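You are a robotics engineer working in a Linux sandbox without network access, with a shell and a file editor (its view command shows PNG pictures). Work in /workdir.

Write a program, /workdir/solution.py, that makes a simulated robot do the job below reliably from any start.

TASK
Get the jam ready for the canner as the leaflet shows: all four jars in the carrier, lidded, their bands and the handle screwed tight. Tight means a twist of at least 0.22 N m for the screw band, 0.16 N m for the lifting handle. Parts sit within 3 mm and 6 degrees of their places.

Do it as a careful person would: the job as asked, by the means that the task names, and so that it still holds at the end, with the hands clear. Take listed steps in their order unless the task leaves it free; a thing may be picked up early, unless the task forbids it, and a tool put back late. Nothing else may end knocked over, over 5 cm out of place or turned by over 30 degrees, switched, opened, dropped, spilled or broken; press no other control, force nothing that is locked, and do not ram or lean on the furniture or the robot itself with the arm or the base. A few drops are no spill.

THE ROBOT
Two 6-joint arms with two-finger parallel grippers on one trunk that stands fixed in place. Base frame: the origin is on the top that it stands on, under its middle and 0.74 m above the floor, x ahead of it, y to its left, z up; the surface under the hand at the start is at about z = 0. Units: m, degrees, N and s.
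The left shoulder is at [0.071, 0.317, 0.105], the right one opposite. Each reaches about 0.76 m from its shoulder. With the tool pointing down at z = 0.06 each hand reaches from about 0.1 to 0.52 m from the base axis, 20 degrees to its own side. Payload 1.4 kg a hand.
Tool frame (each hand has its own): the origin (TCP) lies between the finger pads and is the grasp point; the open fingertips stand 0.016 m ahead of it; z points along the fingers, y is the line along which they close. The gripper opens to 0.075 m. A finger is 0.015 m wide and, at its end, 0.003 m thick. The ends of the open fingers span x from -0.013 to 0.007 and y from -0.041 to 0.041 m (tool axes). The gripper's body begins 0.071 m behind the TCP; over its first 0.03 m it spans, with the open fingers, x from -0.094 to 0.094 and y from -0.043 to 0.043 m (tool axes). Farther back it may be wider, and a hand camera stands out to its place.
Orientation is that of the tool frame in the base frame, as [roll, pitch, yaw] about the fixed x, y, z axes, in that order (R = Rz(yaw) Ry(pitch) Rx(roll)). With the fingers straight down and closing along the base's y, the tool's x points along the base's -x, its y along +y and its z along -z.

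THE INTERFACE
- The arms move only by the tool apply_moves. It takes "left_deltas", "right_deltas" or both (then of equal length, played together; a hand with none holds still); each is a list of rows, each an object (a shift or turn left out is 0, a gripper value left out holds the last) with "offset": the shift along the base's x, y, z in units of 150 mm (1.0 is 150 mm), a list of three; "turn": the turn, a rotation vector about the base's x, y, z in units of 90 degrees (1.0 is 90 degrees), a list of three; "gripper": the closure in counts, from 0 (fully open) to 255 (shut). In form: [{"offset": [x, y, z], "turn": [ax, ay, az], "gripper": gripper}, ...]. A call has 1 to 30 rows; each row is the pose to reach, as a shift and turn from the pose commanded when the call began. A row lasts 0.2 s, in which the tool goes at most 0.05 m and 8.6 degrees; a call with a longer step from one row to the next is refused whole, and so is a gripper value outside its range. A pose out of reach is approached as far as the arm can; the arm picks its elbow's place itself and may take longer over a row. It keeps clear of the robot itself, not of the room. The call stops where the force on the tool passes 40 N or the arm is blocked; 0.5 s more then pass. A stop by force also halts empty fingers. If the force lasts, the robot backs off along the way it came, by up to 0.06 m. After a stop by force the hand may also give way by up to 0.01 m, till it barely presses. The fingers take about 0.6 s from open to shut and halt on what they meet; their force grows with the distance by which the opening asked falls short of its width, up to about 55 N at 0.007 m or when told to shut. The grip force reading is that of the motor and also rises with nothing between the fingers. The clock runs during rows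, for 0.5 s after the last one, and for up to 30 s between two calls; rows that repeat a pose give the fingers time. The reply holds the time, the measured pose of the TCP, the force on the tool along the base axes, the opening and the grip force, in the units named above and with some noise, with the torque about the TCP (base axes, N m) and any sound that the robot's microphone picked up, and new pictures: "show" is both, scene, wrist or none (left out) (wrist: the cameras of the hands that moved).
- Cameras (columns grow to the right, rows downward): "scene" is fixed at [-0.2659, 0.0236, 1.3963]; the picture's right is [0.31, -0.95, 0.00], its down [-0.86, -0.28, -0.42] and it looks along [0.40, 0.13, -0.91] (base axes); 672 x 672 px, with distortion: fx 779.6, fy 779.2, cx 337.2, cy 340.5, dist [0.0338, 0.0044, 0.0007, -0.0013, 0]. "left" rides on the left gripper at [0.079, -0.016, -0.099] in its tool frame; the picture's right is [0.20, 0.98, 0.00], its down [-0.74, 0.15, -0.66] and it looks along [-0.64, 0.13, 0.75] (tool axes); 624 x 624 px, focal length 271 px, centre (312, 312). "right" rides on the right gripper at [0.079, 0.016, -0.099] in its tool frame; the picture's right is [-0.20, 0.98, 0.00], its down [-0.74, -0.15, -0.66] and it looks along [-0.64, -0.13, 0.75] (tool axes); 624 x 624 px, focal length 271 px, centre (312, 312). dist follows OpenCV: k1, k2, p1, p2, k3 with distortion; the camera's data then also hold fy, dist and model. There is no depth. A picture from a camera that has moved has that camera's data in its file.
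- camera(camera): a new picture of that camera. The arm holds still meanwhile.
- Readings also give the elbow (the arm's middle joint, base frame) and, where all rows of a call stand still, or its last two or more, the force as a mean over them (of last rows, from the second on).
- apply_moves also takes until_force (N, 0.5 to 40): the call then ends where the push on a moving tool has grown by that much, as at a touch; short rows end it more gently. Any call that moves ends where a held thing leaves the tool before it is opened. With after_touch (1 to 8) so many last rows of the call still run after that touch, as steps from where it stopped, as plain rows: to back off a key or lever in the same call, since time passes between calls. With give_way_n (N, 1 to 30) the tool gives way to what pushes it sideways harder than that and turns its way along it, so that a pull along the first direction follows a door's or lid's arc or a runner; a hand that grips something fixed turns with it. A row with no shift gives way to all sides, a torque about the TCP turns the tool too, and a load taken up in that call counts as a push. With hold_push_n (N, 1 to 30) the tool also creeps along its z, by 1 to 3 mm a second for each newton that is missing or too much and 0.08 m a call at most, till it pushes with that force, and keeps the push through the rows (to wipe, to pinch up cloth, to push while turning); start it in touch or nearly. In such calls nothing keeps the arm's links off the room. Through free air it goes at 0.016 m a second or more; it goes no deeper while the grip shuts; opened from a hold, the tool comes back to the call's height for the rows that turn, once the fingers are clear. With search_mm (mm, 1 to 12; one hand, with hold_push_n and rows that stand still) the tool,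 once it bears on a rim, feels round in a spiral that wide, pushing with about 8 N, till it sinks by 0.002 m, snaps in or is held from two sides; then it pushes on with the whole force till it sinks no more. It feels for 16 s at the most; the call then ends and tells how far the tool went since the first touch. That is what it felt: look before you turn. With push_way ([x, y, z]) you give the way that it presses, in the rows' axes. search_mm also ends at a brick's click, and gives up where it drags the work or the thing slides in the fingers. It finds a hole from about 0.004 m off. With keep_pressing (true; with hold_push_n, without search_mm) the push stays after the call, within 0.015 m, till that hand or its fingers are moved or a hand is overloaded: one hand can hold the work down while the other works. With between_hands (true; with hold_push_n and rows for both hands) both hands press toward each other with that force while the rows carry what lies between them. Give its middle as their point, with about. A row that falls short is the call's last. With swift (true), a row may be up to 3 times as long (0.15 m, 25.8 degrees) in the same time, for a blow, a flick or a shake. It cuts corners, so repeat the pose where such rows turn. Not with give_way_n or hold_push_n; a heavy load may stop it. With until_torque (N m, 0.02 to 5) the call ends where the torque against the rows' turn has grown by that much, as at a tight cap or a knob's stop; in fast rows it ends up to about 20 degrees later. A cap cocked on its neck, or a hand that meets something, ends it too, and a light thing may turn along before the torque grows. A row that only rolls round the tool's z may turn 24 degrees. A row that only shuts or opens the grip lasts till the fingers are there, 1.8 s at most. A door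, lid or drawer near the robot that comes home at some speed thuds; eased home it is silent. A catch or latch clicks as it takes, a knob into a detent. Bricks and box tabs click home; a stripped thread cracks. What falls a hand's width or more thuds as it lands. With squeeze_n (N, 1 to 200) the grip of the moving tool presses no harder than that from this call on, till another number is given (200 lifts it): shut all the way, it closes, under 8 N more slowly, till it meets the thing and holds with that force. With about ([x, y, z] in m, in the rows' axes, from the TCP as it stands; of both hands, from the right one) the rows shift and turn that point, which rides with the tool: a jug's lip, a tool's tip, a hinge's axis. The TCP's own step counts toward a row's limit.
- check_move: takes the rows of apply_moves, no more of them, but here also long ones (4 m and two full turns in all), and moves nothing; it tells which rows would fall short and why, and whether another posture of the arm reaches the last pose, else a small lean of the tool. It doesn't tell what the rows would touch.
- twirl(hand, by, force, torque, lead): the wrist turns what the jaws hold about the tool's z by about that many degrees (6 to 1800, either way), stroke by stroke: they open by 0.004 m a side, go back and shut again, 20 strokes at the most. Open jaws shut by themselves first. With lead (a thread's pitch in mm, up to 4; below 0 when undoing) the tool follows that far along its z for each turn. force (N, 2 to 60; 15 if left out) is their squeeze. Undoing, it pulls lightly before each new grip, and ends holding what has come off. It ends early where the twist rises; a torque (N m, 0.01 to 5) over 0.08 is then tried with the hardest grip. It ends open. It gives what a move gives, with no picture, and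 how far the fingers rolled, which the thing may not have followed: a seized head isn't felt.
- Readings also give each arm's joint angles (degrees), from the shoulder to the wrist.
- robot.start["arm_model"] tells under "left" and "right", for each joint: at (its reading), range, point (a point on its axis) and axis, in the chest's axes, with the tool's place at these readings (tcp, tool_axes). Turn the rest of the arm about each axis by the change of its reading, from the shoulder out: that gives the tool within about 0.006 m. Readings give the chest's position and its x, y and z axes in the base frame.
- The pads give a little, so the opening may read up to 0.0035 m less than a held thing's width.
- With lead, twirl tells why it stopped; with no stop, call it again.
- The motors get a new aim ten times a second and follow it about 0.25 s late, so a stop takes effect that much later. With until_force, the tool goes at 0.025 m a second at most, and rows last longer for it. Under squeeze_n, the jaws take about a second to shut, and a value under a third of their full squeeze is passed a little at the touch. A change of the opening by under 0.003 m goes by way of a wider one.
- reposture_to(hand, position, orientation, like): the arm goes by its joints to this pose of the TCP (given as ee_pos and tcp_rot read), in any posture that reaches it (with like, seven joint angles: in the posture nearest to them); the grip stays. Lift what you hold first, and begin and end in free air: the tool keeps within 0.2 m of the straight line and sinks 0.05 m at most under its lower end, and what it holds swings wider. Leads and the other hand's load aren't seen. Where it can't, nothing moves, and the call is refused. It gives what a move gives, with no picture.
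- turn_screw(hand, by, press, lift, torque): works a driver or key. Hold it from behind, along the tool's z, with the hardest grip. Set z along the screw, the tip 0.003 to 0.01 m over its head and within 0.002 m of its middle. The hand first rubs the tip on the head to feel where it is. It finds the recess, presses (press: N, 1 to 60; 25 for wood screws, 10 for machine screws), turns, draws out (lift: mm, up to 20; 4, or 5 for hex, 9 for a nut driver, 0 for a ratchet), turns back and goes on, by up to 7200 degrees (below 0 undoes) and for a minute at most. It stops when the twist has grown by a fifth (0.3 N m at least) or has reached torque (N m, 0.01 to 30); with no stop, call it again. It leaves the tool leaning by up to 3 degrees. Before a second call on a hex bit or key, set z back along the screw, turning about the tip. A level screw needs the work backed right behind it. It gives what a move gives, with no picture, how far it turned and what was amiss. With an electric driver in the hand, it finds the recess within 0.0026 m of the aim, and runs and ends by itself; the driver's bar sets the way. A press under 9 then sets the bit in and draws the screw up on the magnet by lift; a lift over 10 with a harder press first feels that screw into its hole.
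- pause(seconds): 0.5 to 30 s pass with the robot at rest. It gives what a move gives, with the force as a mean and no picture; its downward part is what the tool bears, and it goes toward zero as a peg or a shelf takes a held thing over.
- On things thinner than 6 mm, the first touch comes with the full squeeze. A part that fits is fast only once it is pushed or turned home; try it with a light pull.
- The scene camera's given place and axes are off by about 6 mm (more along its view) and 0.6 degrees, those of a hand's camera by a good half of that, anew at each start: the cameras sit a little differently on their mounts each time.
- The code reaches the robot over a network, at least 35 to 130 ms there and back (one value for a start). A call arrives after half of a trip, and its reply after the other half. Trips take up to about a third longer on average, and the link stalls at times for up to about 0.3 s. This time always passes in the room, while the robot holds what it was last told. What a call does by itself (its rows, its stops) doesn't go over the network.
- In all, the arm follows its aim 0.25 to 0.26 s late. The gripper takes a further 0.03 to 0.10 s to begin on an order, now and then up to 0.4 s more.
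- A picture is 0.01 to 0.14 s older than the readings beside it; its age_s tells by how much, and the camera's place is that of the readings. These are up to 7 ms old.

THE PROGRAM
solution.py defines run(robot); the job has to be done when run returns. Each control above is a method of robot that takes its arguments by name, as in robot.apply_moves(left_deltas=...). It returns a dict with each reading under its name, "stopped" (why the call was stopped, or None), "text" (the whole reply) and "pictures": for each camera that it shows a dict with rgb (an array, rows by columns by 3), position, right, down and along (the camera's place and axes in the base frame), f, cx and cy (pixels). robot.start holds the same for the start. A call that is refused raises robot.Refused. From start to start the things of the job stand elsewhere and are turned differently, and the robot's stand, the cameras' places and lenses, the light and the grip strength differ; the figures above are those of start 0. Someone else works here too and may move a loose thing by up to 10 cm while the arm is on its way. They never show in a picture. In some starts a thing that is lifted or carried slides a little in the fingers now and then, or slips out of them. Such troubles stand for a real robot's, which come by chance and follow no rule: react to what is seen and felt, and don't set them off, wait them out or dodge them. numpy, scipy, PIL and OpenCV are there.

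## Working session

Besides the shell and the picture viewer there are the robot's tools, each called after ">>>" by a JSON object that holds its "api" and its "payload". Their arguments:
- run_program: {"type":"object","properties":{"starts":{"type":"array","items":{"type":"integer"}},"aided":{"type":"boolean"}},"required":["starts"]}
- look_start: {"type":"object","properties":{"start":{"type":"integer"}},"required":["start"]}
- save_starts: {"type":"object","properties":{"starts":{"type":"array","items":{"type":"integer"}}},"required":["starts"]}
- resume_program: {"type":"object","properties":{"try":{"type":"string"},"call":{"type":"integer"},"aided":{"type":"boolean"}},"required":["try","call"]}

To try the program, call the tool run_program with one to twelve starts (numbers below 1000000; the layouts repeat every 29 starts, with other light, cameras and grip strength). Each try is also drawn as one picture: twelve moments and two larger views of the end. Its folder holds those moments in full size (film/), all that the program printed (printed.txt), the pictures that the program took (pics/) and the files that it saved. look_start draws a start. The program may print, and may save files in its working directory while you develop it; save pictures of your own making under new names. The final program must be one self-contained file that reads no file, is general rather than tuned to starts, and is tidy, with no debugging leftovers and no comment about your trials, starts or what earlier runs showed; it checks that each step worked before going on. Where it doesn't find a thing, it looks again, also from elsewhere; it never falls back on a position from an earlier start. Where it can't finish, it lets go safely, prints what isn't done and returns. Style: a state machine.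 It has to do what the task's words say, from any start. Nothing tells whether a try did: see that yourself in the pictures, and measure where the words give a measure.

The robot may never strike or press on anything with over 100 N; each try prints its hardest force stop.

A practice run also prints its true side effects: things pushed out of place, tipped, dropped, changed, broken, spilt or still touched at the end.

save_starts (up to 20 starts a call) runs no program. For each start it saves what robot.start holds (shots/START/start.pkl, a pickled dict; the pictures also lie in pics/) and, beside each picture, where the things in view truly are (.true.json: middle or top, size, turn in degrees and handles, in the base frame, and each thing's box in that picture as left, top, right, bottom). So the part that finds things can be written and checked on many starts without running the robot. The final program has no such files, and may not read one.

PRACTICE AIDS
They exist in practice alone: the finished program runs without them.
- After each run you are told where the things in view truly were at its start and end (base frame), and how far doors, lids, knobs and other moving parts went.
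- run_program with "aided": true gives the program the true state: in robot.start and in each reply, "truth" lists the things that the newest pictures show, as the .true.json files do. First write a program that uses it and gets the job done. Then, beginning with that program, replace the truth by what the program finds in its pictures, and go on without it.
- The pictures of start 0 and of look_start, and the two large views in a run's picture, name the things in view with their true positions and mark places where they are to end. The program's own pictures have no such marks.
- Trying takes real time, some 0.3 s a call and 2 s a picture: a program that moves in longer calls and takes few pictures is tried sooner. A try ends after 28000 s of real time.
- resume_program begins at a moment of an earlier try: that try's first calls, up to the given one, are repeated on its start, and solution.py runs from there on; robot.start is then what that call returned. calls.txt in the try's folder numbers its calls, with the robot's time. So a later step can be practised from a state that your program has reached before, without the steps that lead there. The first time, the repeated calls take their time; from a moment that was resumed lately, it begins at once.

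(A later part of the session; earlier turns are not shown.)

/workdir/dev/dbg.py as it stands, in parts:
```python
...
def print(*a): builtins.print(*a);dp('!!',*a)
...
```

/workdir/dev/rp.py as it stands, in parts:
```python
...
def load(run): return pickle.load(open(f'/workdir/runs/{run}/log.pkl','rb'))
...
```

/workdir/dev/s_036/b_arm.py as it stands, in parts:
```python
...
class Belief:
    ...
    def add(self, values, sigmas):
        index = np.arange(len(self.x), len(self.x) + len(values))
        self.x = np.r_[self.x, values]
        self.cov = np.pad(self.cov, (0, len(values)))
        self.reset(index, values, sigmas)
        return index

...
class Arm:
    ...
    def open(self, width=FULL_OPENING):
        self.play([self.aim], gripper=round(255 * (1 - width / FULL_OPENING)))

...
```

```bash
cd /workdir/runs; for d in 037_*; do echo "== $d"; grep -E "FALLEN|TRUE|RESULT|!!|tip |===" $d/out.txt | cut -c1-170 | awk '/RESULT jar/{print; exit} {print}' | uniq | head -24; done
```

```text
== 037_start118
   TRUE []
[35 142s] choose === jar left lean 15 from [306.3 425.1] r276 roll 0 to 0 [433.9 245.1] r378 roll 0 stroke None 0.0 cost -1.7
   tip 0.0 pick lean 14.999999999999998
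!! approach: the jar isn't where it was
   TRUE []
[42 166s] choose === jar left lean 8 from [201.3 416.7] r183 roll 30 to 3 [428.8 151.9] r397 roll 50 stroke None 0.0 cost -1.5
   tip 0.0 pick lean 8.0
!! carry: dropped
   FALLEN jar [ 85.7 556.6] 239 0.89
   TRUE [('jam jar', array([ 96., 566.,  27.]), 90, 149.0)]
[57 210s] choose === jar left lean -45 from [ 85.7 556.6] r258 roll 335 to None [344. 460.] r326 roll -100 stroke None 0.0 cost 7.3
   tip 0.0 pick lean 45.0
   TRUE []
   RESULT jar True
== 037_start119
   TRUE []
[38 151s] choose === jar left lean 15 from [262.1 420.1] r235 roll 0 to 0 [404.4 240.1] r350 roll 0 stroke None 0.0 cost -2.1
   tip 0.0 pick lean 14.999999999999998
!! carry: dropped
   FALLEN jar [240.5  19.7] 228 0.93
   TRUE [('jam jar', array([247.,  30.,  27.]), 90, -42.0)]
[53 195s] choose === jar right lean -45 from [240.5  19.7] r367 roll 348 to None [ 328. -404.] r287 roll 100 stroke None 0.0 cost 7.6
   tip 0.0 pick lean 45.0
   TRUE []
   RESULT jar True
== 037_start122
   TRUE []
[37 151s] choose === jar left lean 15 from [289.4 425.3] r261 roll 0 to 3 [385.1 201.6] r340 roll 0 stroke None 0.0 cost -2.0
   tip 0.0 pick lean 14.999999999999998
   TRUE []
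[40 163s] choose === jar left lean 15 from [492.5 431.9] r452 roll 0 to 3 [385.1 201.6] r340 roll 0 stroke None 0.0 cost -1.7
   tip 0.0 pick lean 14.999999999999998
!! carry: dropped
   FALLEN jar [202.  577.5] 124 0.93
   TRUE [('jam jar', array([201., 566.,  27.]), 90, 35.0)]
[60 214s] choose === jar left lean 105 from [202.  577.5] r312 roll 61 to None [264.  92.] r291 roll 80 stroke None 0.0 cost 40.1
   tip 90.0 pick lean 14.999999999999996
   FALLEN jar [262.5  96. ] 34 0.8
   TRUE [('jam jar', array([253.,  90.,  27.]), 90, -55.0)]
[75 252s] choose === jar left lean 105 from [262.5  96. ] r287 roll 79 to None [168. 588.] r308 roll 80 stroke None 0.0 cost 40.2
   tip 90.0 pick lean 14.999999999999996
   FALLEN jar [126.  403.5] 179 0.77
   FALLEN jar [165.5 584. ] 151 0.83
   TRUE [('jam jar', array([168., 577.,  27.]), 90, 61.0)]
[89 289s] choose === jar left lean 55 from [165.5 584. ] r303 roll 81 to None [264.  92.] r291 roll 70 stroke None 0.0 cost 7.4
   tip 0.0 pick lean -35.0
   FALLEN jar [144.  388.5] 270 0.77
   FALLEN jar [337.  481.8] 149 0.86
   TRUE []
   FALLEN jar [144.  388.5] 270 0.77
== 037_start124
   TRUE []
[54 225s] choose === jar left lean 15 from [270.9 508.5] r297 roll 0 to 0 [431.1 340.7] r373 roll 0 stroke None 0.0 cost -1.8
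   tip 0.0 pick lean 14.999999999999998
!! carry: dropped
   FALLEN jar [303.2 103.5] 30 0.92
   TRUE [('jam jar', array([294.,  99.,  27.]), 90, -61.0)]
[68 263s] choose === jar left lean 55 from [303.2 103.5] r313 roll 69 to None [264. 412.] r233 roll 40 stroke None 0.0 cost 9.2
   tip 0.0 pick lean -35.0
   TRUE []
   RESULT jar True
== 037_start126
   TRUE []
[38 158s] choose === jar left lean 15 from [457.4 414.9] r414 roll 0 to 0 [436.4 248.1] r380 roll 0 stroke None 0.0 cost -1.7
   tip 0.0 pick lean 14.999999999999998
!! carry: dropped
   FALLEN jar [202.  577.3] 275 0.9
   FALLEN jar [207.3 430. ] 130 0.69
   TRUE [('jam jar', array([204., 585.,  27.]), 90, 4.0)]
[55 209s] choose === jar left lean -75 from [202.  577.3] r312 roll 392 to None [344. 444.] r318 roll 80 stroke None 0.0 cost 40.2
   tip -90.0 pick lean 14.999999999999996
   FALLEN jar [342.5 441.5] 287 0.88
   TRUE [('jam jar', array([341., 449.,  27.]), 90, 16.0)]
[69 242s] choose === jar left lean 55 from [342.5 441.5] r316 roll 261 to None [104. 588.] r291 roll 50 stroke None 0.0 cost 10.8
   tip 0.0 pick lean -35.0
   FALLEN jar [335.  457.2] 113 0.88
   TRUE [('jam jar', array([341., 449.,  27.]), 90, 16.0), ('lifting handle', array([278., 366.,  60.]), 21, -138.0)]
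[74 261s] choose === jar left lean 55 from [335.  457.2] r317 roll 83 to None [104. 588.] r291 roll 50 stroke None 0.0 cost 7.7
   tip 0.0 pick lean -35.0
   FALLEN jar [341.7 440.7] 286 0.88
   TRUE [('jam jar', array([341., 449.,  27.]), 90, 16.0), ('lifting handle', array([249., 285.,  12.]), 85, 116.0)]
[78 277s] choose === jar left lean 50 from [341.7 440.7] r315 roll 259 to None [104. 588.] r291 roll 50 stroke None 0.0 cost 11.7
   tip 0.0 pick lean -40.0
   TRUE [('lifting handle', array([249., 285.,  12.]), 85, 116.0)]
   FALLEN handle [ 77.5 228. ] 264 0.72
   FALLEN handle [  78.3 -218. ] 107 0.67
== 037_start128
   TRUE []
[38 154s] choose === jar left lean 15 from [319.5 483.1] r318 roll 0 to 0 [420.8 332.3] r362 roll 0 stroke None 0.0 cost -2.2
   tip 0.0 pick lean 14.999999999999998
!! approach: the jar isn't where it was
   TRUE []
[45 175s] choose === jar left lean 8 from [154.8 492.6] r215 roll 50 to 0 [420.8 332.2] r362 roll 40 stroke None 0.0 cost -1.9
   tip 0.0 pick lean 8.0
!! carry: dropped
   FALLEN jar [203.7 588.3] 272 0.92
   TRUE [('jam jar', array([202., 597.,  27.]), 90, 3.0)]
[59 217s] choose === jar left lean -45 from [203.7 588.3] r322 roll 388 to None [312. 124.] r307 roll -100 stroke None 0.0 cost 9.2
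   tip 0.0 pick lean 45.0
   TRUE []
   RESULT jar True
== 037_start130
   TRUE []
[47 193s] choose === jar left lean 15 from [476.8 358.9] r421 roll 0 to 0 [435.9 236. ] r381 roll 0 stroke None 0.0 cost -1.6
   tip 0.0 pick lean 14.999999999999998
!! carry: dropped
   FALLEN jar [316.8 390.3] 121 0.92
   TRUE [('jam jar', array([319., 382.,  27.]), 90, -149.0)]
[67 246s] choose === jar left lean 55 from [316.8 390.3] r272 roll 101 to None [232.  60.] r295 roll 50 stroke None 0.0 cost 6.6
   tip 0.0 pick lean -35.0
   FALLEN jar [438.5 613. ] 238 0.91
   TRUE []
   FALLEN jar [438.5 613. ] 238 0.91
   TRUE []
[83 293s] choose === jar left lean -45 from [438.5 613. ] r491 roll 379 to None [312. 444.] r290 roll 100 stroke None 0.0 cost 7.3
   tip 0.0 pick lean 45.0
!! approach: the jar isn't where it was
   TRUE []
   RESULT jar True
== 037_start131
   TRUE []
[35 142s] choose === jar left lean 15 from [362.9 452.8] r339 roll 0 to 0 [430.7 245.3] r375 roll 0 stroke None 0.0 cost -1.8
   tip 0.0 pick lean 14.999999999999998
!! carry: dropped
   FALLEN jar [193.2 147.3] 122 0.87
   TRUE [('jam jar', array([197., 139.,  27.]), 90, -149.0)]
[50 182s] choose === jar right lean 110 from [193.2 147.3] r467 roll 48 to None [ 344. -356.] r289 roll 80 stroke None 0.0 cost 40.2
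   tip 90.0 pick lean 20.000000000000004
   FALLEN jar [ 336.2 -352.8] 68 0.89
   TRUE [('jam jar', array([ 333., -361.,   27.]), 90, 157.0)]
[71 241s] choose === jar right lean 55 from [ 336.2 -352.8] r281 roll 79 to None [ 264. -436.] r245 roll 50 stroke None 0.0 cost 8.0
   tip 0.0 pick lean -35.0
   TRUE []
   RESULT jar True
== 037_start134
   TRUE []
[45 192s] choose === jar left lean 15 from [301.6 384.2] r256 roll 0 to 3 [438.6 154.5] r406 roll 0 stroke None 0.0 cost -1.7
   tip 0.0 pick lean 14.999999999999998
!! carry: dropped
   FALLEN jar [218.2  60. ] 233 0.9
   TRUE [('jam jar', array([220.,  69.,  27.]), 90, 143.0)]
[62 249s] choose === jar right lean -45 from [218.2  60. ] r393 roll 346 to None [ 280. -420.] r251 roll 100 stroke None 0.0 cost 9.3
   tip 0.0 pick lean 45.0
   TRUE []
   RESULT jar True
== 037_start136
   TRUE []
[36 145s] choose === jar left lean 15 from [459.  220.4] r407 roll 0 to 3 [335.7 148.9] r314 roll 0 stroke None 0.0 cost -2.2
   tip 0.0 pick lean 14.999999999999998
!! carry: dropped
   FALLEN jar [203.5 570. ] 295 0.9
   TRUE [('jam jar', array([197., 579.,  27.]), 90, -155.0)]
[53 194s] choose === jar left lean -95 from [203.5 570. ] r306 roll 413 to None [104. 652.] r355 roll 80 stroke None 0.0 cost 41.4
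   tip -90.0 pick lean -4.999999999999995
   FALLEN jar [104.8 651.8] 344 0.83
   TRUE [('jam jar', array([ 93., 656.,  27.]), 90, -107.0)]
[66 224s] choose === jar left lean -45 from [104.8 651.8] r355 roll 441 to None [152. 524.] r242 roll 100 stroke None 0.0 cost 7.3
   tip 0.0 pick lean 45.0
   TRUE []
   RESULT jar True
== 037_start141
   TRUE []
[48 190s] choose === jar left lean 15 from [322.6 455.6] r305 roll 0 to 0 [441.6 294.9] r382 roll 0 stroke None 0.0 cost -1.8
   tip 0.0 pick lean 14.999999999999998
!! carry: dropped
   FALLEN jar [299.2 136.5] 55 0.8
   TRUE [('jam jar', array([292., 129.,  27.]), 90, -35.0)]
[63 232s] choose === jar left lean -50 from [299.2 136.5] r290 roll 270 to None [264. 476.] r269 roll 100 stroke None 0.0 cost 12.1
   tip 0.0 pick lean 40.0
!! carry: no clear route for the left arm
!! Not done: 4 jar(s) not in place, 4 lid(s) not in place, 4 band(s) not in place, 1 handle(s) not in place
== 037_start143
   TRUE []
[45 188s] choose === jar left lean 15 from [268.7 367.6] r219 roll 0 to 3 [334.4  37.3] r380 roll 0 stroke None 0.0 cost -1.7
   tip 0.0 pick lean 14.999999999999998
!! carry: dropped
   FALLEN jar [ 75.5 482.8] 206 0.88
   TRUE [('jam jar', array([ 83., 489.,  27.]), 90, 115.0)]
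[60 234s] choose === jar left lean -50 from [ 75.5 482.8] r183 roll 301 to None [120. 604.] r310 roll 100 stroke None 0.0 cost 11.5
   tip 0.0 pick lean 40.0
   FALLEN jar [445.8 466. ] 186 0.8
   TRUE []
[76 278s] choose === jar left lean -45 from [445.8 466. ] r420 roll 343 to None [296. 316.] r237 roll 100 stroke None 0.0 cost 8.2
   tip 0.0 pick lean 45.0
   FALLEN jar [477.5 470. ] 21 0.8
   TRUE []
[80 291s] choose === jar left lean 105 from [477.5 470. ] r451 roll -1 to None [296. 316.] r237 roll 80 stroke None 0.0 cost 40.4
   tip 90.0 pick lean 14.999999999999996
   TRUE []
   RESULT jar True
```

```bash
cd /workdir; ls; ls runs/036_start1032 | head; cat dev/res.sh; cat dev/build.sh; for d in runs/024_* runs/03[1256]_*; do echo "$d: $(cat $d/printed.txt 2>/dev/null | tr '\n' '|' | cut -c1-260)"; done
```

```text
__pycache__
dev
pics
runs
shots
solution.py
start0
calls.txt
film
film.png
pics
printed.txt
solution.py
#!/bin/bash
# res.sh RUN CALL STATE [extra.py]: build a program that goes on from that snapshot
cd /workdir/dev
f=$(printf "../runs/$1/snap_%04d_$3.b64" $2)
{ echo "SNAP='$(cat $f)';FIRST='$3';CALL0=$2;VERB=False;YAWS=True"; [ -n "$4" ] && cat $4; } > xr.py
./build.sh dev xr.py
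#!/bin/bash
# build.sh            -> final file;  build.sh dev [extra.py] -> with the debugging tail
cd /workdir/dev
cat s/a_geom.py s/a2_kinds.py s/b_arm.py s/c_view.py s/d_world.py s/e_plan.py s/f_job.py > ../solution.py
if [ "$1" = dev ]; then
  echo "KEEP=True;YAWS=VERB=False;SNAP=STOP=HOOK=None;MORE=''" >> ../solution.py
  [ -n "$2" ] && cat "$2" >> ../solution.py
  cat dbg.py >> ../solution.py
fi
python -m py_compile ../solution.py && wc -l ../solution.py
runs/024_start0: place: the jar doesn't go in|tighten: the left arm was stopped: stopped in row 1 (left hand): the arm was blocked; the commanded pose is now the measured one|tighten: the left arm was stopped: stopped in row 1 (left hand): the arm was blocked; the commanded po
runs/024_start1: The band sits crooked on its seat.|The jam is ready for the canner.|
runs/024_start10: approach: the band isn't where it was|tighten: the left arm was stopped: stopped in row 3 (left hand): the arm was blocked; the commanded pose is now the measured one|The jam is ready for the canner.|
runs/024_start11: tighten: the right arm was stopped: stopped in row 3 (right hand): the arm was blocked; the commanded pose is now the measured one|tighten: the left arm was stopped: stopped in row 3 (left hand): the arm was blocked; the commanded pose is now the measured one|
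runs/024_start2: place: the handle doesn't go in|place: the handle doesn't go in|place: the handle doesn't go in|place: the handle doesn't go in|approach: the handle isn't where it was|approach: the handle isn't where it was|No handle is in sight and within reach.|Not in place
runs/024_start3: The jam is ready for the canner.|
runs/024_start4: carry: the left arm was stopped: stopped in row 8 (left hand): the held thing left the tool; the commanded pose is now the measured one|place: the lid doesn't go in|place: the lid doesn't go in|carry: no clear route for the right arm|carry: no clear route for 
runs/024_start5: tighten: the right arm was stopped: stopped in row 3 (right hand): the arm was blocked; the commanded pose is now the measured one|tighten: the right arm was stopped: stopped in row 5 (right hand): the arm was blocked; the commanded pose is now the measured on
runs/024_start6: The band is not on its seat.|place: the band doesn't go in|No band is in sight and within reach.|Not in place: 1 band(s), 1 handle(s)|
runs/024_start7: approach: the lid isn't where it was|tighten: the left arm was stopped: stopped in row 3 (left hand): the arm was blocked; the commanded pose is now the measured one|tighten: the left arm was stopped: stopped in row 3 (left hand): the arm was blocked; the comm
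runs/024_start8: approach: the band isn't where it was|approach: the band isn't where it was|recover: out of the left arm's reach|recover: out of the left arm's reach|recover: out of the left arm's reach|recover: out of the left arm's reach|recover: out of the left arm's reach
runs/024_start9: The band sits crooked on its seat.|approach: the band isn't where it was|approach: the band isn't where it was|The band sits crooked on its seat.|The band sits crooked on its seat.|The band sits crooked on its seat.|The band sits crooked on its seat.|The band 
runs/031_start12: survey: no clear route for the right arm|survey: no clear route for the right arm|survey: no clear route for the right arm|survey: no clear route for the right arm|survey: no clear route for the right arm|survey: no clear route for the right arm|survey: no cle
runs/031_start14: approach: the jar isn't where it was|carry: the carrier isn't seen where it was|The jam is ready for the canner.|
runs/031_start15: tug: the handle's thread hasn't caught|The jam is ready for the canner.|
runs/031_start16: approach: the jar isn't where it was|recover: no clear route for the left arm|approach: the jar isn't where it was|approach: the jar isn't where it was|approach: the jar isn't where it was|approach: the jar isn't where it was|approach: the jar isn't where it w
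runs/031_start17: The jam is ready for the canner.|
runs/031_start18: carry: the left arm was stopped: stopped in row 8 (left hand): the held thing left the tool; the commanded pose is now the measured one|carry: the left arm was stopped: stopped in row 8 (left hand): the held thing left the tool; the commanded pose is now the m
runs/031_start20: carry: the left arm was stopped: stopped in row 9 (left hand): the held thing left the tool; the commanded pose is now the measured one|The jam is ready for the canner.|
runs/031_start22: carry: the left arm was stopped: stopped in row 8 (left hand): the held thing left the tool; the commanded pose is now the measured one|The jam is ready for the canner.|
runs/031_start23: approach: the band isn't where it was|The jam is ready for the canner.|
runs/031_start24: The jam is ready for the canner.|
runs/031_start34: tighten: the right arm was stopped: stopped in row 6 (right hand): the arm was blocked; the commanded pose is now the measured one|tighten: the right arm was stopped: stopped in row 3 (right hand): the arm was blocked; the commanded pose is now the measured on
runs/031_start36: regrip: the left arm was stopped: out of reach|The jam is ready for the canner.|
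runs/032_start12: approach: the jar isn't where it was|carry: the left arm was stopped: stopped in row 16 (left hand): the held thing left the tool; the commanded pose is now the measured one|approach: the lid isn't where it was|carry: the left arm was stopped: stopped in row 1
runs/032_start60: The jam is ready for the canner.|
runs/032_start62: approach: the left arm was stopped: out of reach|approach: the left arm was stopped: out of reach|approach: the right arm was stopped: out of reach|approach: the left arm was stopped: out of reach|approach: the left arm was stopped: out of reach|approach: the 
runs/032_start66: The jam is ready for the canner.|
runs/032_start69: tighten: the right arm was stopped: stopped in row 3 (right hand): the arm was blocked; the commanded pose is now the measured one|tighten: the right arm was stopped: stopped in row 3 (right hand): the arm was blocked; the commanded pose is now the measured on
runs/032_start71: The jam is ready for the canner.|
runs/032_start74: approach: the jar isn't where it was|The jam is ready for the canner.|
runs/032_start76: The jam is ready for the canner.|
runs/032_start77: calibrate: the carrier's dots weren't made out|approach: the jar isn't where it was|approach: the band isn't where it was|regrip: the jaws didn't close on the band|regrip: the jaws didn't close on the band|regrip: the jaws didn't close on the band|regrip: the 
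runs/032_start79: carry: the carrier isn't seen where it was|The jam is ready for the canner.|
runs/032_start83: The jam is ready for the canner.|
runs/032_start86: carry: the carrier isn't seen where it was|The jam is ready for the canner.|
runs/035_start42: grasp: the left arm was stopped: out of reach|grasp: the left arm was stopped: out of reach|The jam is ready for the canner.|
runs/035_start46: tighten: the right arm was stopped: out of reach|tighten: the right arm was stopped: out of reach|tighten: the right arm was stopped: out of reach|tighten: the right arm was stopped: out of reach|The jam is ready for the canner.|
runs/035_start48: tighten: the right arm was stopped: stopped in row 3 (right hand): the force on the tool passed its limit at 40 N (the readings are from after the stop); the commanded pose is now the measured one|The jam is ready for the canner.|
runs/035_start51: approach: the jar isn't where it was|The jam is ready for the canner.|
runs/035_start53: approach: the jar isn't where it was|carry: the carrier isn't seen where it was|The jam is ready for the canner.|
runs/035_start57: tighten: the left arm was stopped: stopped in row 2 (left hand): the force on the tool passed its limit at 40 N (the readings are from after the stop); the commanded pose is now the measured one|tighten: it found no way there; nothing moved|tighten: the left a
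runs/035_start59: approach: the lid isn't where it was|tighten: the right arm was stopped: stopped in row 3 (right hand): the force on the tool passed its limit at 41 N (the readings are from after the stop); the commanded pose is now the measured one|tighten: the left arm was 
runs/035_start63: The jam is ready for the canner.|
runs/035_start65: carry: the carrier isn't seen where it was|The jam is ready for the canner.|
runs/035_start67: The jam is ready for the canner.|
runs/035_start91: approach: no clear route for the left arm|No band is in sight and within reach.|No band is in sight and within reach.|No band is in sight and within reach.|Not done: 1 band(s) not in place, 1 handle(s) not in place|
runs/035_start98: approach: the jar isn't where it was|carry: the carrier isn't seen where it was|The jam is ready for the canner.|
runs/036_start1015: carry: the carrier isn't seen where it was|The jam is ready for the canner.|
runs/036_start1016: carry: the carrier isn't seen where it was|The jam is ready for the canner.|
runs/036_start1019: No band is in sight and within reach.|The jam is ready for the canner.|
runs/036_start1020: The jam is ready for the canner.|
runs/036_start1022: The jam is ready for the canner.|
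runs/036_start1024: carry: the right arm was stopped: stopped in row 11 (right hand): the held thing left the tool; the commanded pose is now the measured one|The jam is ready for the canner.|
runs/036_start1026: carry: the carrier isn't seen where it was|tighten: the carrier has slid|carry: the carrier isn't seen where it was|The jam is ready for the canner.|
runs/036_start1032: carry: the left arm was stopped: stopped in row 12 (left hand): the held thing left the tool; the commanded pose is now the measured one|No jar is in sight and within reach.|No jar is in sight and within reach.|No jar is in sight and within reach.|Not done: 1 
runs/036_start1034: The jam is ready for the canner.|
runs/036_start1038: The jam is ready for the canner.|
runs/036_start1039: carry: the right arm was stopped: stopped in row 12 (right hand): the held thing left the tool; the commanded pose is now the measured one|carry: the carrier isn't seen where it was|The jam is ready for the canner.|
runs/036_start1043: carry: the carrier isn't seen where it was|The jam is ready for the canner.|
```

```bash
cd /workdir/runs; for d in 0[0-3]*; do if grep -q "left the tool" $d/printed.txt 2>/dev/null; then echo "$d: n=$(grep -c 'left the tool' $d/printed.txt) :: $(tail -1 $d/printed.txt | cut -c1-90)"; [ -f $d/out.txt ] && grep -E "===|left the tool" $d/out.txt | grep -B1 '!!.*left the tool' | grep === | cut -c1-90; fi; done
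```

```text
024_start4: n=1 :: Not in place: 2 lid(s), 4 band(s), 1 handle(s)
031_start18: n=3 :: Not done: a band may not be screwed tight, a band may not be screwed tight
031_start20: n=1 :: The jam is ready for the canner.
031_start22: n=1 :: The jam is ready for the canner.
032_start12: n=2 :: Not done: a lid may sit crooked
036_start1024: n=1 :: The jam is ready for the canner.
036_start1032: n=1 :: Not done: 1 jar(s) not in place, 4 lid(s) not in place, 4 band(s) not in place, 1 handle(s
036_start1039: n=1 :: The jam is ready for the canner.
```

```bash
cd /workdir/runs; ls 031_start18 032_start12 024_start4 031_start20 | head -40; for d in 031_start18 032_start12 024_start4 031_start20 031_start22; do echo "== $d"; cat $d/printed.txt | cut -c1-140 | head -30; done; df -h /workdir | tail -1
```

```text
024_start4:
calls.txt
film
film.png
log.pkl
out.txt
pics
printed.txt
snap_0041_choose.b64
snap_0047_carry.b64
snap_0055_choose.b64
snap_0061_carry.b64
snap_0066_choose.b64
snap_0072_carry.b64
snap_0081_choose.b64
snap_0088_carry.b64
snap_0096_choose.b64
snap_0103_carry.b64
snap_0112_choose.b64
snap_0121_carry.b64
snap_0130_carry.b64
snap_0143_choose.b64
snap_0156_carry.b64
snap_0164_choose.b64
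snap_0178_carry.b64
snap_0190_carry.b64
snap_0191_carry.b64
solution.py

031_start18:
calls.txt
film
film.png
log.pkl
out.txt
pics
printed.txt
snap_0046_choose.b64
snap_0053_carry.b64
snap_0060_choose.b64
== 031_start18
carry: the left arm was stopped: stopped in row 8 (left hand): the held thing left the tool; the commanded pose is now the measured one
carry: the left arm was stopped: stopped in row 8 (left hand): the held thing left the tool; the commanded pose is now the measured one
carry: the right arm was stopped: stopped in row 7 (right hand): the held thing left the tool; the commanded pose is now the measured one
place: the band doesn't go in
regrip: the left arm was stopped: out of reach
place: the band doesn't go in
place: the band doesn't go in
place: the band doesn't go in
place: the band doesn't go in
place: the band doesn't go in
regrip: the jaws didn't close on the band
regrip: the jaws didn't close on the band
regrip: the jaws didn't close on the band
Not done: a band may not be screwed tight, a band may not be screwed tight
== 032_start12
approach: the jar isn't where it was
carry: the left arm was stopped: stopped in row 16 (left hand): the held thing left the tool; the commanded pose is now the measured one
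approach: the lid isn't where it was
carry: the left arm was stopped: stopped in row 17 (left hand): the held thing left the tool; the commanded pose is now the measured one
The lid sits crooked.
The lid sits crooked.
The lid sits crooked.
The lid sits crooked.
The lid sits crooked.
carry: the carrier isn't seen where it was
Not done: a lid may sit crooked
== 024_start4
carry: the left arm was stopped: stopped in row 8 (left hand): the held thing left the tool; the commanded pose is now the measured one
place: the lid doesn't go in
place: the lid doesn't go in
carry: no clear route for the right arm
carry: no clear route for the right arm
recover: out of the right arm's reach
recover: out of the right arm's reach
recover: out of the right arm's reach
recover: out of the right arm's reach
recover: out of the right arm's reach
recover: out of the right arm's reach
recover: out of the right arm's reach
recover: out of the right arm's reach
recover: out of the right arm's reach
recover: out of the right arm's reach
recover: out of the right arm's reach
recover: out of the right arm's reach
recover: out of the right arm's reach
recover: out of the right arm's reach
recover: out of the right arm's reach
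recover: out of the right arm's reach
recover: out of the right arm's reach
recover: out of the right arm's reach
recover: out of the right arm's reach
recover: out of the right arm's reach
recover: out of the right arm's reach
recover: out of the right arm's reach
recover: out of the right arm's reach
recover: out of the right arm's reach
recover: out of the right arm's reach
== 031_start20
carry: the left arm was stopped: stopped in row 9 (left hand): the held thing left the tool; the commanded pose is now the measured one
The jam is ready for the canner.
== 031_start22
carry: the left arm was stopped: stopped in row 8 (left hand): the held thing left the tool; the commanded pose is now the measured one
The jam is ready for the canner.
/dev/vda        252G   11G   71G  13% /
```

```bash
cd /workdir/dev; cat > /tmp/s1.py <<'P'
import pickle,numpy as np,sys
for run in ['031_start18','032_start12','024_start4','031_start20','031_start22']:
    log,views=pickle.load(open(f'/workdir/runs/{run}/log.pkl','rb'))
    print('==',run)
    for i,(n,k,o) in enumerate(log):
        if o.get('stopped') and 'left the tool' in o['stopped']:
            h='left' if 'left hand' in o['stopped'] else 'right'
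            vs=[v for v in views if v['call']>i+1][:6]
            prev=[v for v in views if v['call']<=i][-1]
            print(' call',i+1,'tcp',o[h+'_ee_pos'],prev['job'])
            seen=set()
            for v in vs:
                for t in v['truth'] or []:
                    if t['tilt']>3 and (key:=(t['name'],t['tilt'],tuple(np.round(t['centre'],2)))) not in seen: seen.add(key);print('    ',v['call'],t['name'],t['centre'],t['tilt'])
P
python /tmp/s1.py
```

```text
== 031_start18
 call 68 tcp [0.3399, 0.3534, 0.0925] ('jar', 0, 'jar')
 call 92 tcp [0.2479, 0.2603, 0.0936] ('jar', 2, 'jar')
 call 194 tcp [0.3364, -0.1624, 0.0564] ('lid', None, 'lid')
== 032_start12
 call 129 tcp [0.322, 0.2484, 0.1229] ('lid', 2, 'lid')
 call 219 tcp [0.3676, 0.1993, 0.1441] ('lid', 1, 'lid')
     223 jar lid [0.366, 0.183, 0.01] 10
     233 jar lid [0.364, 0.185, 0.024] 10
     235 jar lid [0.331, 0.355, 0.099] 8
== 024_start4
 call 62 tcp [0.2515, 0.3496, 0.0949] ('jar', 2, 'jar')
== 031_start20
 call 400 tcp [0.277, 0.0355, 0.136] ('band', 0, 'band')
== 031_start22
 call 123 tcp [0.2368, -0.147, 0.1388] ('lid', 2, 'lid')
```

```bash
cd /workdir/dev; sed -n '/^\[55 /,/^\[78 /p' ../runs/037_start126/out.txt | cut -c1-220 | grep -v "^ *l \[\|^ *r \["; echo; sed -n '/^\[63 /,$p' ../runs/037_start141/out.txt | cut -c1-220 | head -30; cat lib.py; cat s/b_arm.py
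```

```text
[55 209s] recover -> choose
   FALLEN jar [202.  577.3] 275 0.9
   FALLEN jar [207.3 430. ] 130 0.69
   TRUE [('jam jar', array([204., 585.,  27.]), 90, 4.0)]
[55 209s] choose === jar left lean -75 from [202.  577.3] r312 roll 392 to None [344. 444.] r318 roll 80 stroke None 0.0 cost 40.2
   tip -90.0 pick lean 14.999999999999996
      match 57 jar [202.7 577.3] 274 0.9
      match 58 jar [204.2 578. ] 275 0.87
[58 218s] approach seen-true [ 0.2 -7.  -9.3]
[61 226s] grasp 
[62 228s] lift w 0.0534 grip [-0.5 -0.   3.4] tilt [ 0.3 -0.2] sd [0.6 0.2 1.1] held True abs [-5.  37.1 35.9] truetilt 89
[63 233s] carry w 0.0534 grip [-0.5 -0.1  3.7] tilt [ 0.5 -0.4] sd [0.5 0.2 1.1] held True abs [-11.5  36.   34.9] truetilt 90
[66 237s] place off [-14.7  41.   44.7] F [ 0.  -2.   4.2] -> release
[68 240s] release 
      match 69 jar [342.5 441.5] 287 0.88
      match 69 jar [494.7 570.8] 344 0.41
      match 69 handle [132.  355.7] 133 0.49
[69 242s] check 
   FALLEN jar [342.5 441.5] 287 0.88
   TRUE [('jam jar', array([341., 449.,  27.]), 90, 16.0)]
[69 242s] choose === jar left lean 55 from [342.5 441.5] r316 roll 261 to None [104. 588.] r291 roll 50 stroke None 0.0 cost 10.8
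   tip 0.0 pick lean -35.0
      match 73 jar [341.  440.7] 286 0.78
      match 74 jar [335.  457.2] 113 0.84
[74 261s] approach seen-true [-6.   8.2 -9.3]
   FALLEN jar [335.  457.2] 113 0.88
   TRUE [('jam jar', array([341., 449.,  27.]), 90, 16.0), ('lifting handle', array([278., 366.,  60.]), 21, -138.0)]
[74 261s] choose === jar left lean 55 from [335.  457.2] r317 roll 83 to None [104. 588.] r291 roll 50 stroke None 0.0 cost 7.7
   tip 0.0 pick lean -35.0
      match 78 jar [341.7 440.7] 286 0.85
      match 78 jar [219.7 234.5] 54 0.61
      match 78 jar [211.  427.5] 2 0.68
[78 277s] approach seen-true [ 0.7 -8.3 -9.3]

[63 232s] recover -> choose
   FALLEN jar [299.2 136.5] 55 0.8
   TRUE [('jam jar', array([292., 129.,  27.]), 90, -35.0)]
[63 232s] choose === jar left lean -50 from [299.2 136.5] r290 roll 270 to None [264. 476.] r269 roll 100 stroke None 0.0 cost 12.1
   tip 0.0 pick lean 40.0
      match 66 jar [297.  135.7] 54 0.78
      match 66 jar [153.3 194.8] 98 0.41
      match 66 jar [276.4 105.7] 235 0.47
      match 67 jar [297.  134.2] 54 0.68
      match 67 jar [212.8 204. ] 11 0.51
[67 246s] approach seen-true [ 5.   5.2 -9.3]
[70 254s] grasp 
[71 256s] lift w 0.0533 grip [ 0.3 -0.1  2.9] tilt [ 0.2 -0.7] sd [0.5 0.2 0.9] held True abs [-19.3 -30.1  35.7] truetilt 90
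!! carry: no clear route for the left arm
[72 259s] recover -> carry
!! carry: no clear route for the left arm
[73 261s] recover -> carry
!! carry: no clear route for the left arm
[74 264s] recover -> carry
!! carry: no clear route for the left arm
[75 266s] recover -> carry
!! carry: no clear route for the left arm
[76 269s] recover -> carry
!! carry: no clear route for the left arm
[77 271s] recover -> carry
!! carry: no clear route for the left arm
[78 274s] recover -> carry
!! carry: no clear route for the left arm
[79 276s] recover -> carry
!! carry: no clear route for the left arm
import glob,os
for f in sorted(glob.glob('/workdir/dev/s/*.py'),key=lambda f:os.path.basename(f).replace('a_geom','a0')): exec(compile(open(f).read(),f,'exec'))
np.set_printoptions(precision=2,suppress=True,linewidth=190)
TN={'jar carrier':CARRIER,'jam jar':JAR,'jar lid':LID,'screw band':BAND,'lifting handle':HANDLE}
class Trouble(Exception):
    """A step didn't work."""


class NoRoute(Trouble):
    """An arm can't get to where it should go."""


class Belief:
    """An extended Kalman filter over the arms' errors and the places of things."""

    def __init__(self):
        self.x, self.cov = np.zeros(0), np.zeros((0, 0))

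    def add(self, values, sigmas):
        index = np.arange(len(self.x), len(self.x) + len(values))
        self.x = np.r_[self.x, values]
        self.cov = np.pad(self.cov, (0, len(values)))
        self.reset(index, values, sigmas)
        return index

    def reset(self, index, values, sigmas):
        self.x[index] = values
        self.cov[index, :] = self.cov[:, index] = 0
        self.loosen(index, sigmas)

    def loosen(self, index, sigmas):
        self.cov[index, index] += np.square(sigmas)

    def update(self, index, residual, gate=np.inf, play=0.0):
        """Fit residual(states), scaled to unit noise, unless that takes a step of over `gate` sigmas.

        With play, the states may have changed by that much since they were last fitted.
        """
        x, cov, probes = self.x, self.cov.copy(), np.vstack([np.zeros(len(self.x)), 1e-6 * np.eye(len(self.x))[index]])
        cov[index, index] += np.square(play)
        for _ in range(4):
            r = residual(x + probes)
            jac = (r[1:] - r[0]).T / 1e-6
            cross = cov[:, index] @ jac.T
            weight = np.linalg.inv(jac @ cross[index] + np.eye(len(jac)))
            pull = weight @ (jac @ (x - self.x)[index] - r[0])
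            x = self.x + cross @ pull
        if not pull @ jac @ (x - self.x)[index] <= gate ** 2:
            return False
        cov -= cross @ weight @ cross.T
        self.x, self.cov = x, (cov + cov.T) / 2
        return True


class Arm:
    """One arm: where it truly is, given its readings and their estimated errors, and how to move it."""

    def __init__(self, robot, name, belief):
        self.robot, self.name, self.belief = robot, name, belief
        self.side = 1 if name == "left" else -1
        self.base = np.array([0.06, 0.3 * self.side, 0.0])
        self.home = inverse(self.base, np.array([0.398, 0.295 * self.side, 0.12]), DOWN)
        self.other, self.q, self.slack, self.wrench = None, None, np.zeros(6), np.zeros(6)
        self.read(robot.start)
        self.aim, self.table_colour = self.q, np.float32([100, 139, 134])
        position, axes = forward(self.base, self.q)
        picture = robot.start["pictures"][name]
        self.mount = (axes.T @ (picture["position"] - position),
                      axes.T @ np.array([picture["right"], picture["down"], picture["along"]]).T)
        # Joint offsets, a shift of the whole arm, the camera's shift and turn on its mount, and the arm's sag as a tilt.
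        self.errors = belief.add(rad([0, 0.7, *[0] * 14, -0.8]),
                                 np.r_[rad([0.6, 0.6, 0.8, 2.5, 2.5, 4]), [0.003] * 6, rad([0.35] * 3), rad([0.3, 0.5])])
        # What these leave unexplained in the newest picture: a shift and a turn of the hand.
        self.jitter = belief.add(np.zeros(6), np.zeros(6))

    def read(self, reply):
        self.reading = {"position": reply[self.name + "_ee_pos"], "orientation": reply[self.name + "_tcp_rot"],
                        "like": reply[self.name + "_joint angles"]}
        axes = Rotation.from_euler("xyz", self.reading["orientation"], degrees=True).as_matrix()
        q = inverse(self.base, np.array(self.reading["position"]), axes)
        if self.q is not None:
            self.slack = np.clip(self.slack - (q - self.q) / 2, -BACKLASH, BACKLASH)
        self.q = q
        self.width = reply[self.name + "_grip_width"]
        self.force, self.moment = np.array(reply[self.name + "_ft_force"]), np.array(reply[self.name + "_moment"])
        return reply

    def footing(self, x=None):
        """The joints' offsets, and the tilt and shift of the whole arm. At home the tool is off by the shift's error alone."""
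        errors = (self.belief.x if x is None else x)[..., self.errors]
        tilt, home = about(0, errors[..., 15]) @ about(1, errors[..., 16]), forward(self.base, self.home + errors[..., :6])[0]
        return errors[..., :6], tilt, forward(self.base, self.home)[0] + errors[..., 6:9] - apply(tilt, home)

    def pose(self, q=None, x=None):
        offsets, tilt, shift = self.footing(x)
        position, axes = forward(self.base, (self.q + self.slack if q is None else q) + offsets)
        return apply(tilt, position) + shift, tilt @ axes

    def joints(self, position, axes):
        offsets, tilt, shift = self.footing()
        return inverse(self.base, (position - shift) @ tilt, tilt.T @ axes) - offsets

    def jacobian(self, q):
        position, axes = self.pose(q[..., None, :] + 1e-5 * np.vstack([np.zeros(6), np.eye(6)]))
        turns = (axes @ undo(axes[..., :1, :, :]))[..., [2, 0, 1], [1, 2, 0]]
        return undo(np.concatenate([position - position[..., :1, :], turns], -1)[..., 1:, :]) / 1e-5

    def strain(self, q, wrench):
        """How far beyond q the soft joints must aim for the tool to exert that force and torque."""
        return apply(undo(self.jacobian(q)), wrench) / STIFFNESS if wrench.any() else np.zeros(6)

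    def neutral(self):
        """The aim that keeps up the wrench and urges no joint on."""
        return self.q + self.strain(self.q, self.wrench)

    def play(self, aims, show="none", gripper=None, **options):
        """Send joint aims as rows of tool poses."""
        aims = np.clip(aims, LOW, HIGH)
        for first in range(0, len(aims), 22):
            part, (start, axes) = aims[first:first + 22], forward(self.base, self.aim)
            rows = [{"offset": ((p - start) / 0.15).tolist(), "turn": (rotvec(turn @ axes.T) / rad(90)).tolist()}
                    for p, turn in zip(*forward(self.base, part))]
            if gripper is not None:
                rows[-1]["gripper"] = gripper
            reply = self.read(self.robot.apply_moves(**{self.name + "_deltas": rows}, **options,
                                                     show=show if first + 22 >= len(aims) else "none"))
            short = re.search(r"out of reach.*?row (\d+)", reply["text"])
            self.aim = part[int(short[1]) - 1 if short else -1]
            if reply["stopped"] or short:
                for arm in (self, self.other):
                    arm.relax(reply)
                raise Trouble(f"the {self.name} arm was stopped: {reply['stopped'] or 'out of reach'}")
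        return reply

    def relax(self, reply):
        """Make the pose that the arm is in its aim. A stop has done about that already, for both arms."""
        self.read(reply)
        if reply["stopped"]:
            self.aim = self.q
        self.wrench, present = np.zeros(6), self.q
        with suppress(self.robot.Refused):
            self.read(self.robot.reposture_to(hand=self.name, **self.reading))
            self.aim = present

    def follow(self, path, wrench=None, hold=2, **options):
        """Go along joint angles, leading each joint by its friction and blending over to a new wrench."""
        if margin(path).min() < min(margin(self.q), 0) - 3:
            raise Trouble(f"out of the {self.name} arm's reach")
        wrench = self.wrench if wrench is None else np.asarray(wrench, float)
        lead = self.aim - self.neutral()
        way = np.clip(lead / friction_lag(self.base, self.q, lead), -1, 1)
        aims, last = [self.aim], self.q + self.slack
        for q, part in zip(path, np.arange(1, len(path) + 1) / len(path)):
            moved = abs(q - last) > rad(0.12)
            way, last = np.where(moved, np.sign(q - last), way), np.where(moved, q, last)
            aim = q + self.strain(q, self.wrench + part * (wrench - self.wrench))
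            aim += way * (friction_lag(self.base, q, way) + BACKLASH)
            positions, axes = forward(self.base, np.array([aims[-1], aim]))
            count = int(max(norm(positions[1] - positions[0]) / 0.045, norm(rotvec(axes[1] @ axes[0].T)) / rad(7.8))) + 1
            aims.extend(np.linspace(aims[-1], aim, count + 1)[1:])
        self.wrench = wrench
        return self.play(aims[1:] + aims[-1:] * hold, **options)

    def line(self, position, axes, step=0.015, rows=1, **options):
        start, turn = self.pose()
        twist = rotvec(axes @ turn.T)
        count = max(int(max(norm(position - start) / step, norm(twist) / rad(6))) + 1, rows)
        parts = np.arange(1, count + 1)[:, None] / count
        return self.follow(self.joints(start + parts * (position - start), rot(parts * twist) @ turn), **options)

    def settle(self, position, axes, within):
        """Nudge as few joints as will do till the tool is at this pose; sticking ones get a harder nudge."""
        extra = rad([0.19, 0.2, 0.1, 0.05, 0.02, 0.02])
        scale = 1 / np.r_[within, rad([1.0, 1.0, 4.0])]
        for _ in range(6):
            now, turn = self.pose()
            error = np.r_[position - now, rotvec(axes @ turn.T)] * scale
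            if (abs(error) < [1, 1, 1, 1.5, 1.5, 1.5]).all():
                return
            before, jac = self.q, self.jacobian(self.q) * scale[:, None]
            scatter = ((jac * rad([0.15, 0.3, 0.35, 0.2, 0.13, 0.15])) ** 2).sum(0)
            choices = np.array(list(product((False, True), repeat=6))[1:])
            steps = np.linalg.pinv(jac * choices[:, None]) @ error
            best = (((steps @ jac.T - error) ** 2).sum(1) + choices @ scatter).argmin()
            chosen, step = choices[best], steps[best] * choices[best]
            goal = self.neutral() + chosen * self.slack + step
            nudge = goal + np.sign(step) * (friction_lag(self.base, self.q, step) + extra)
            self.play([self.aim + part * (nudge - self.aim) for part in (0.5, 0.8, 1, 1, 1, 1)] + [goal])
            extra = extra + rad(0.2) * (abs(self.q - before) < 0.3 * abs(step))

    def open(self, width=FULL_OPENING):
        self.play([self.aim], gripper=round(255 * (1 - width / FULL_OPENING)))

    def shut(self, squeeze):
        self.play([self.neutral()] * 2, gripper=255, squeeze_n=squeeze)
```

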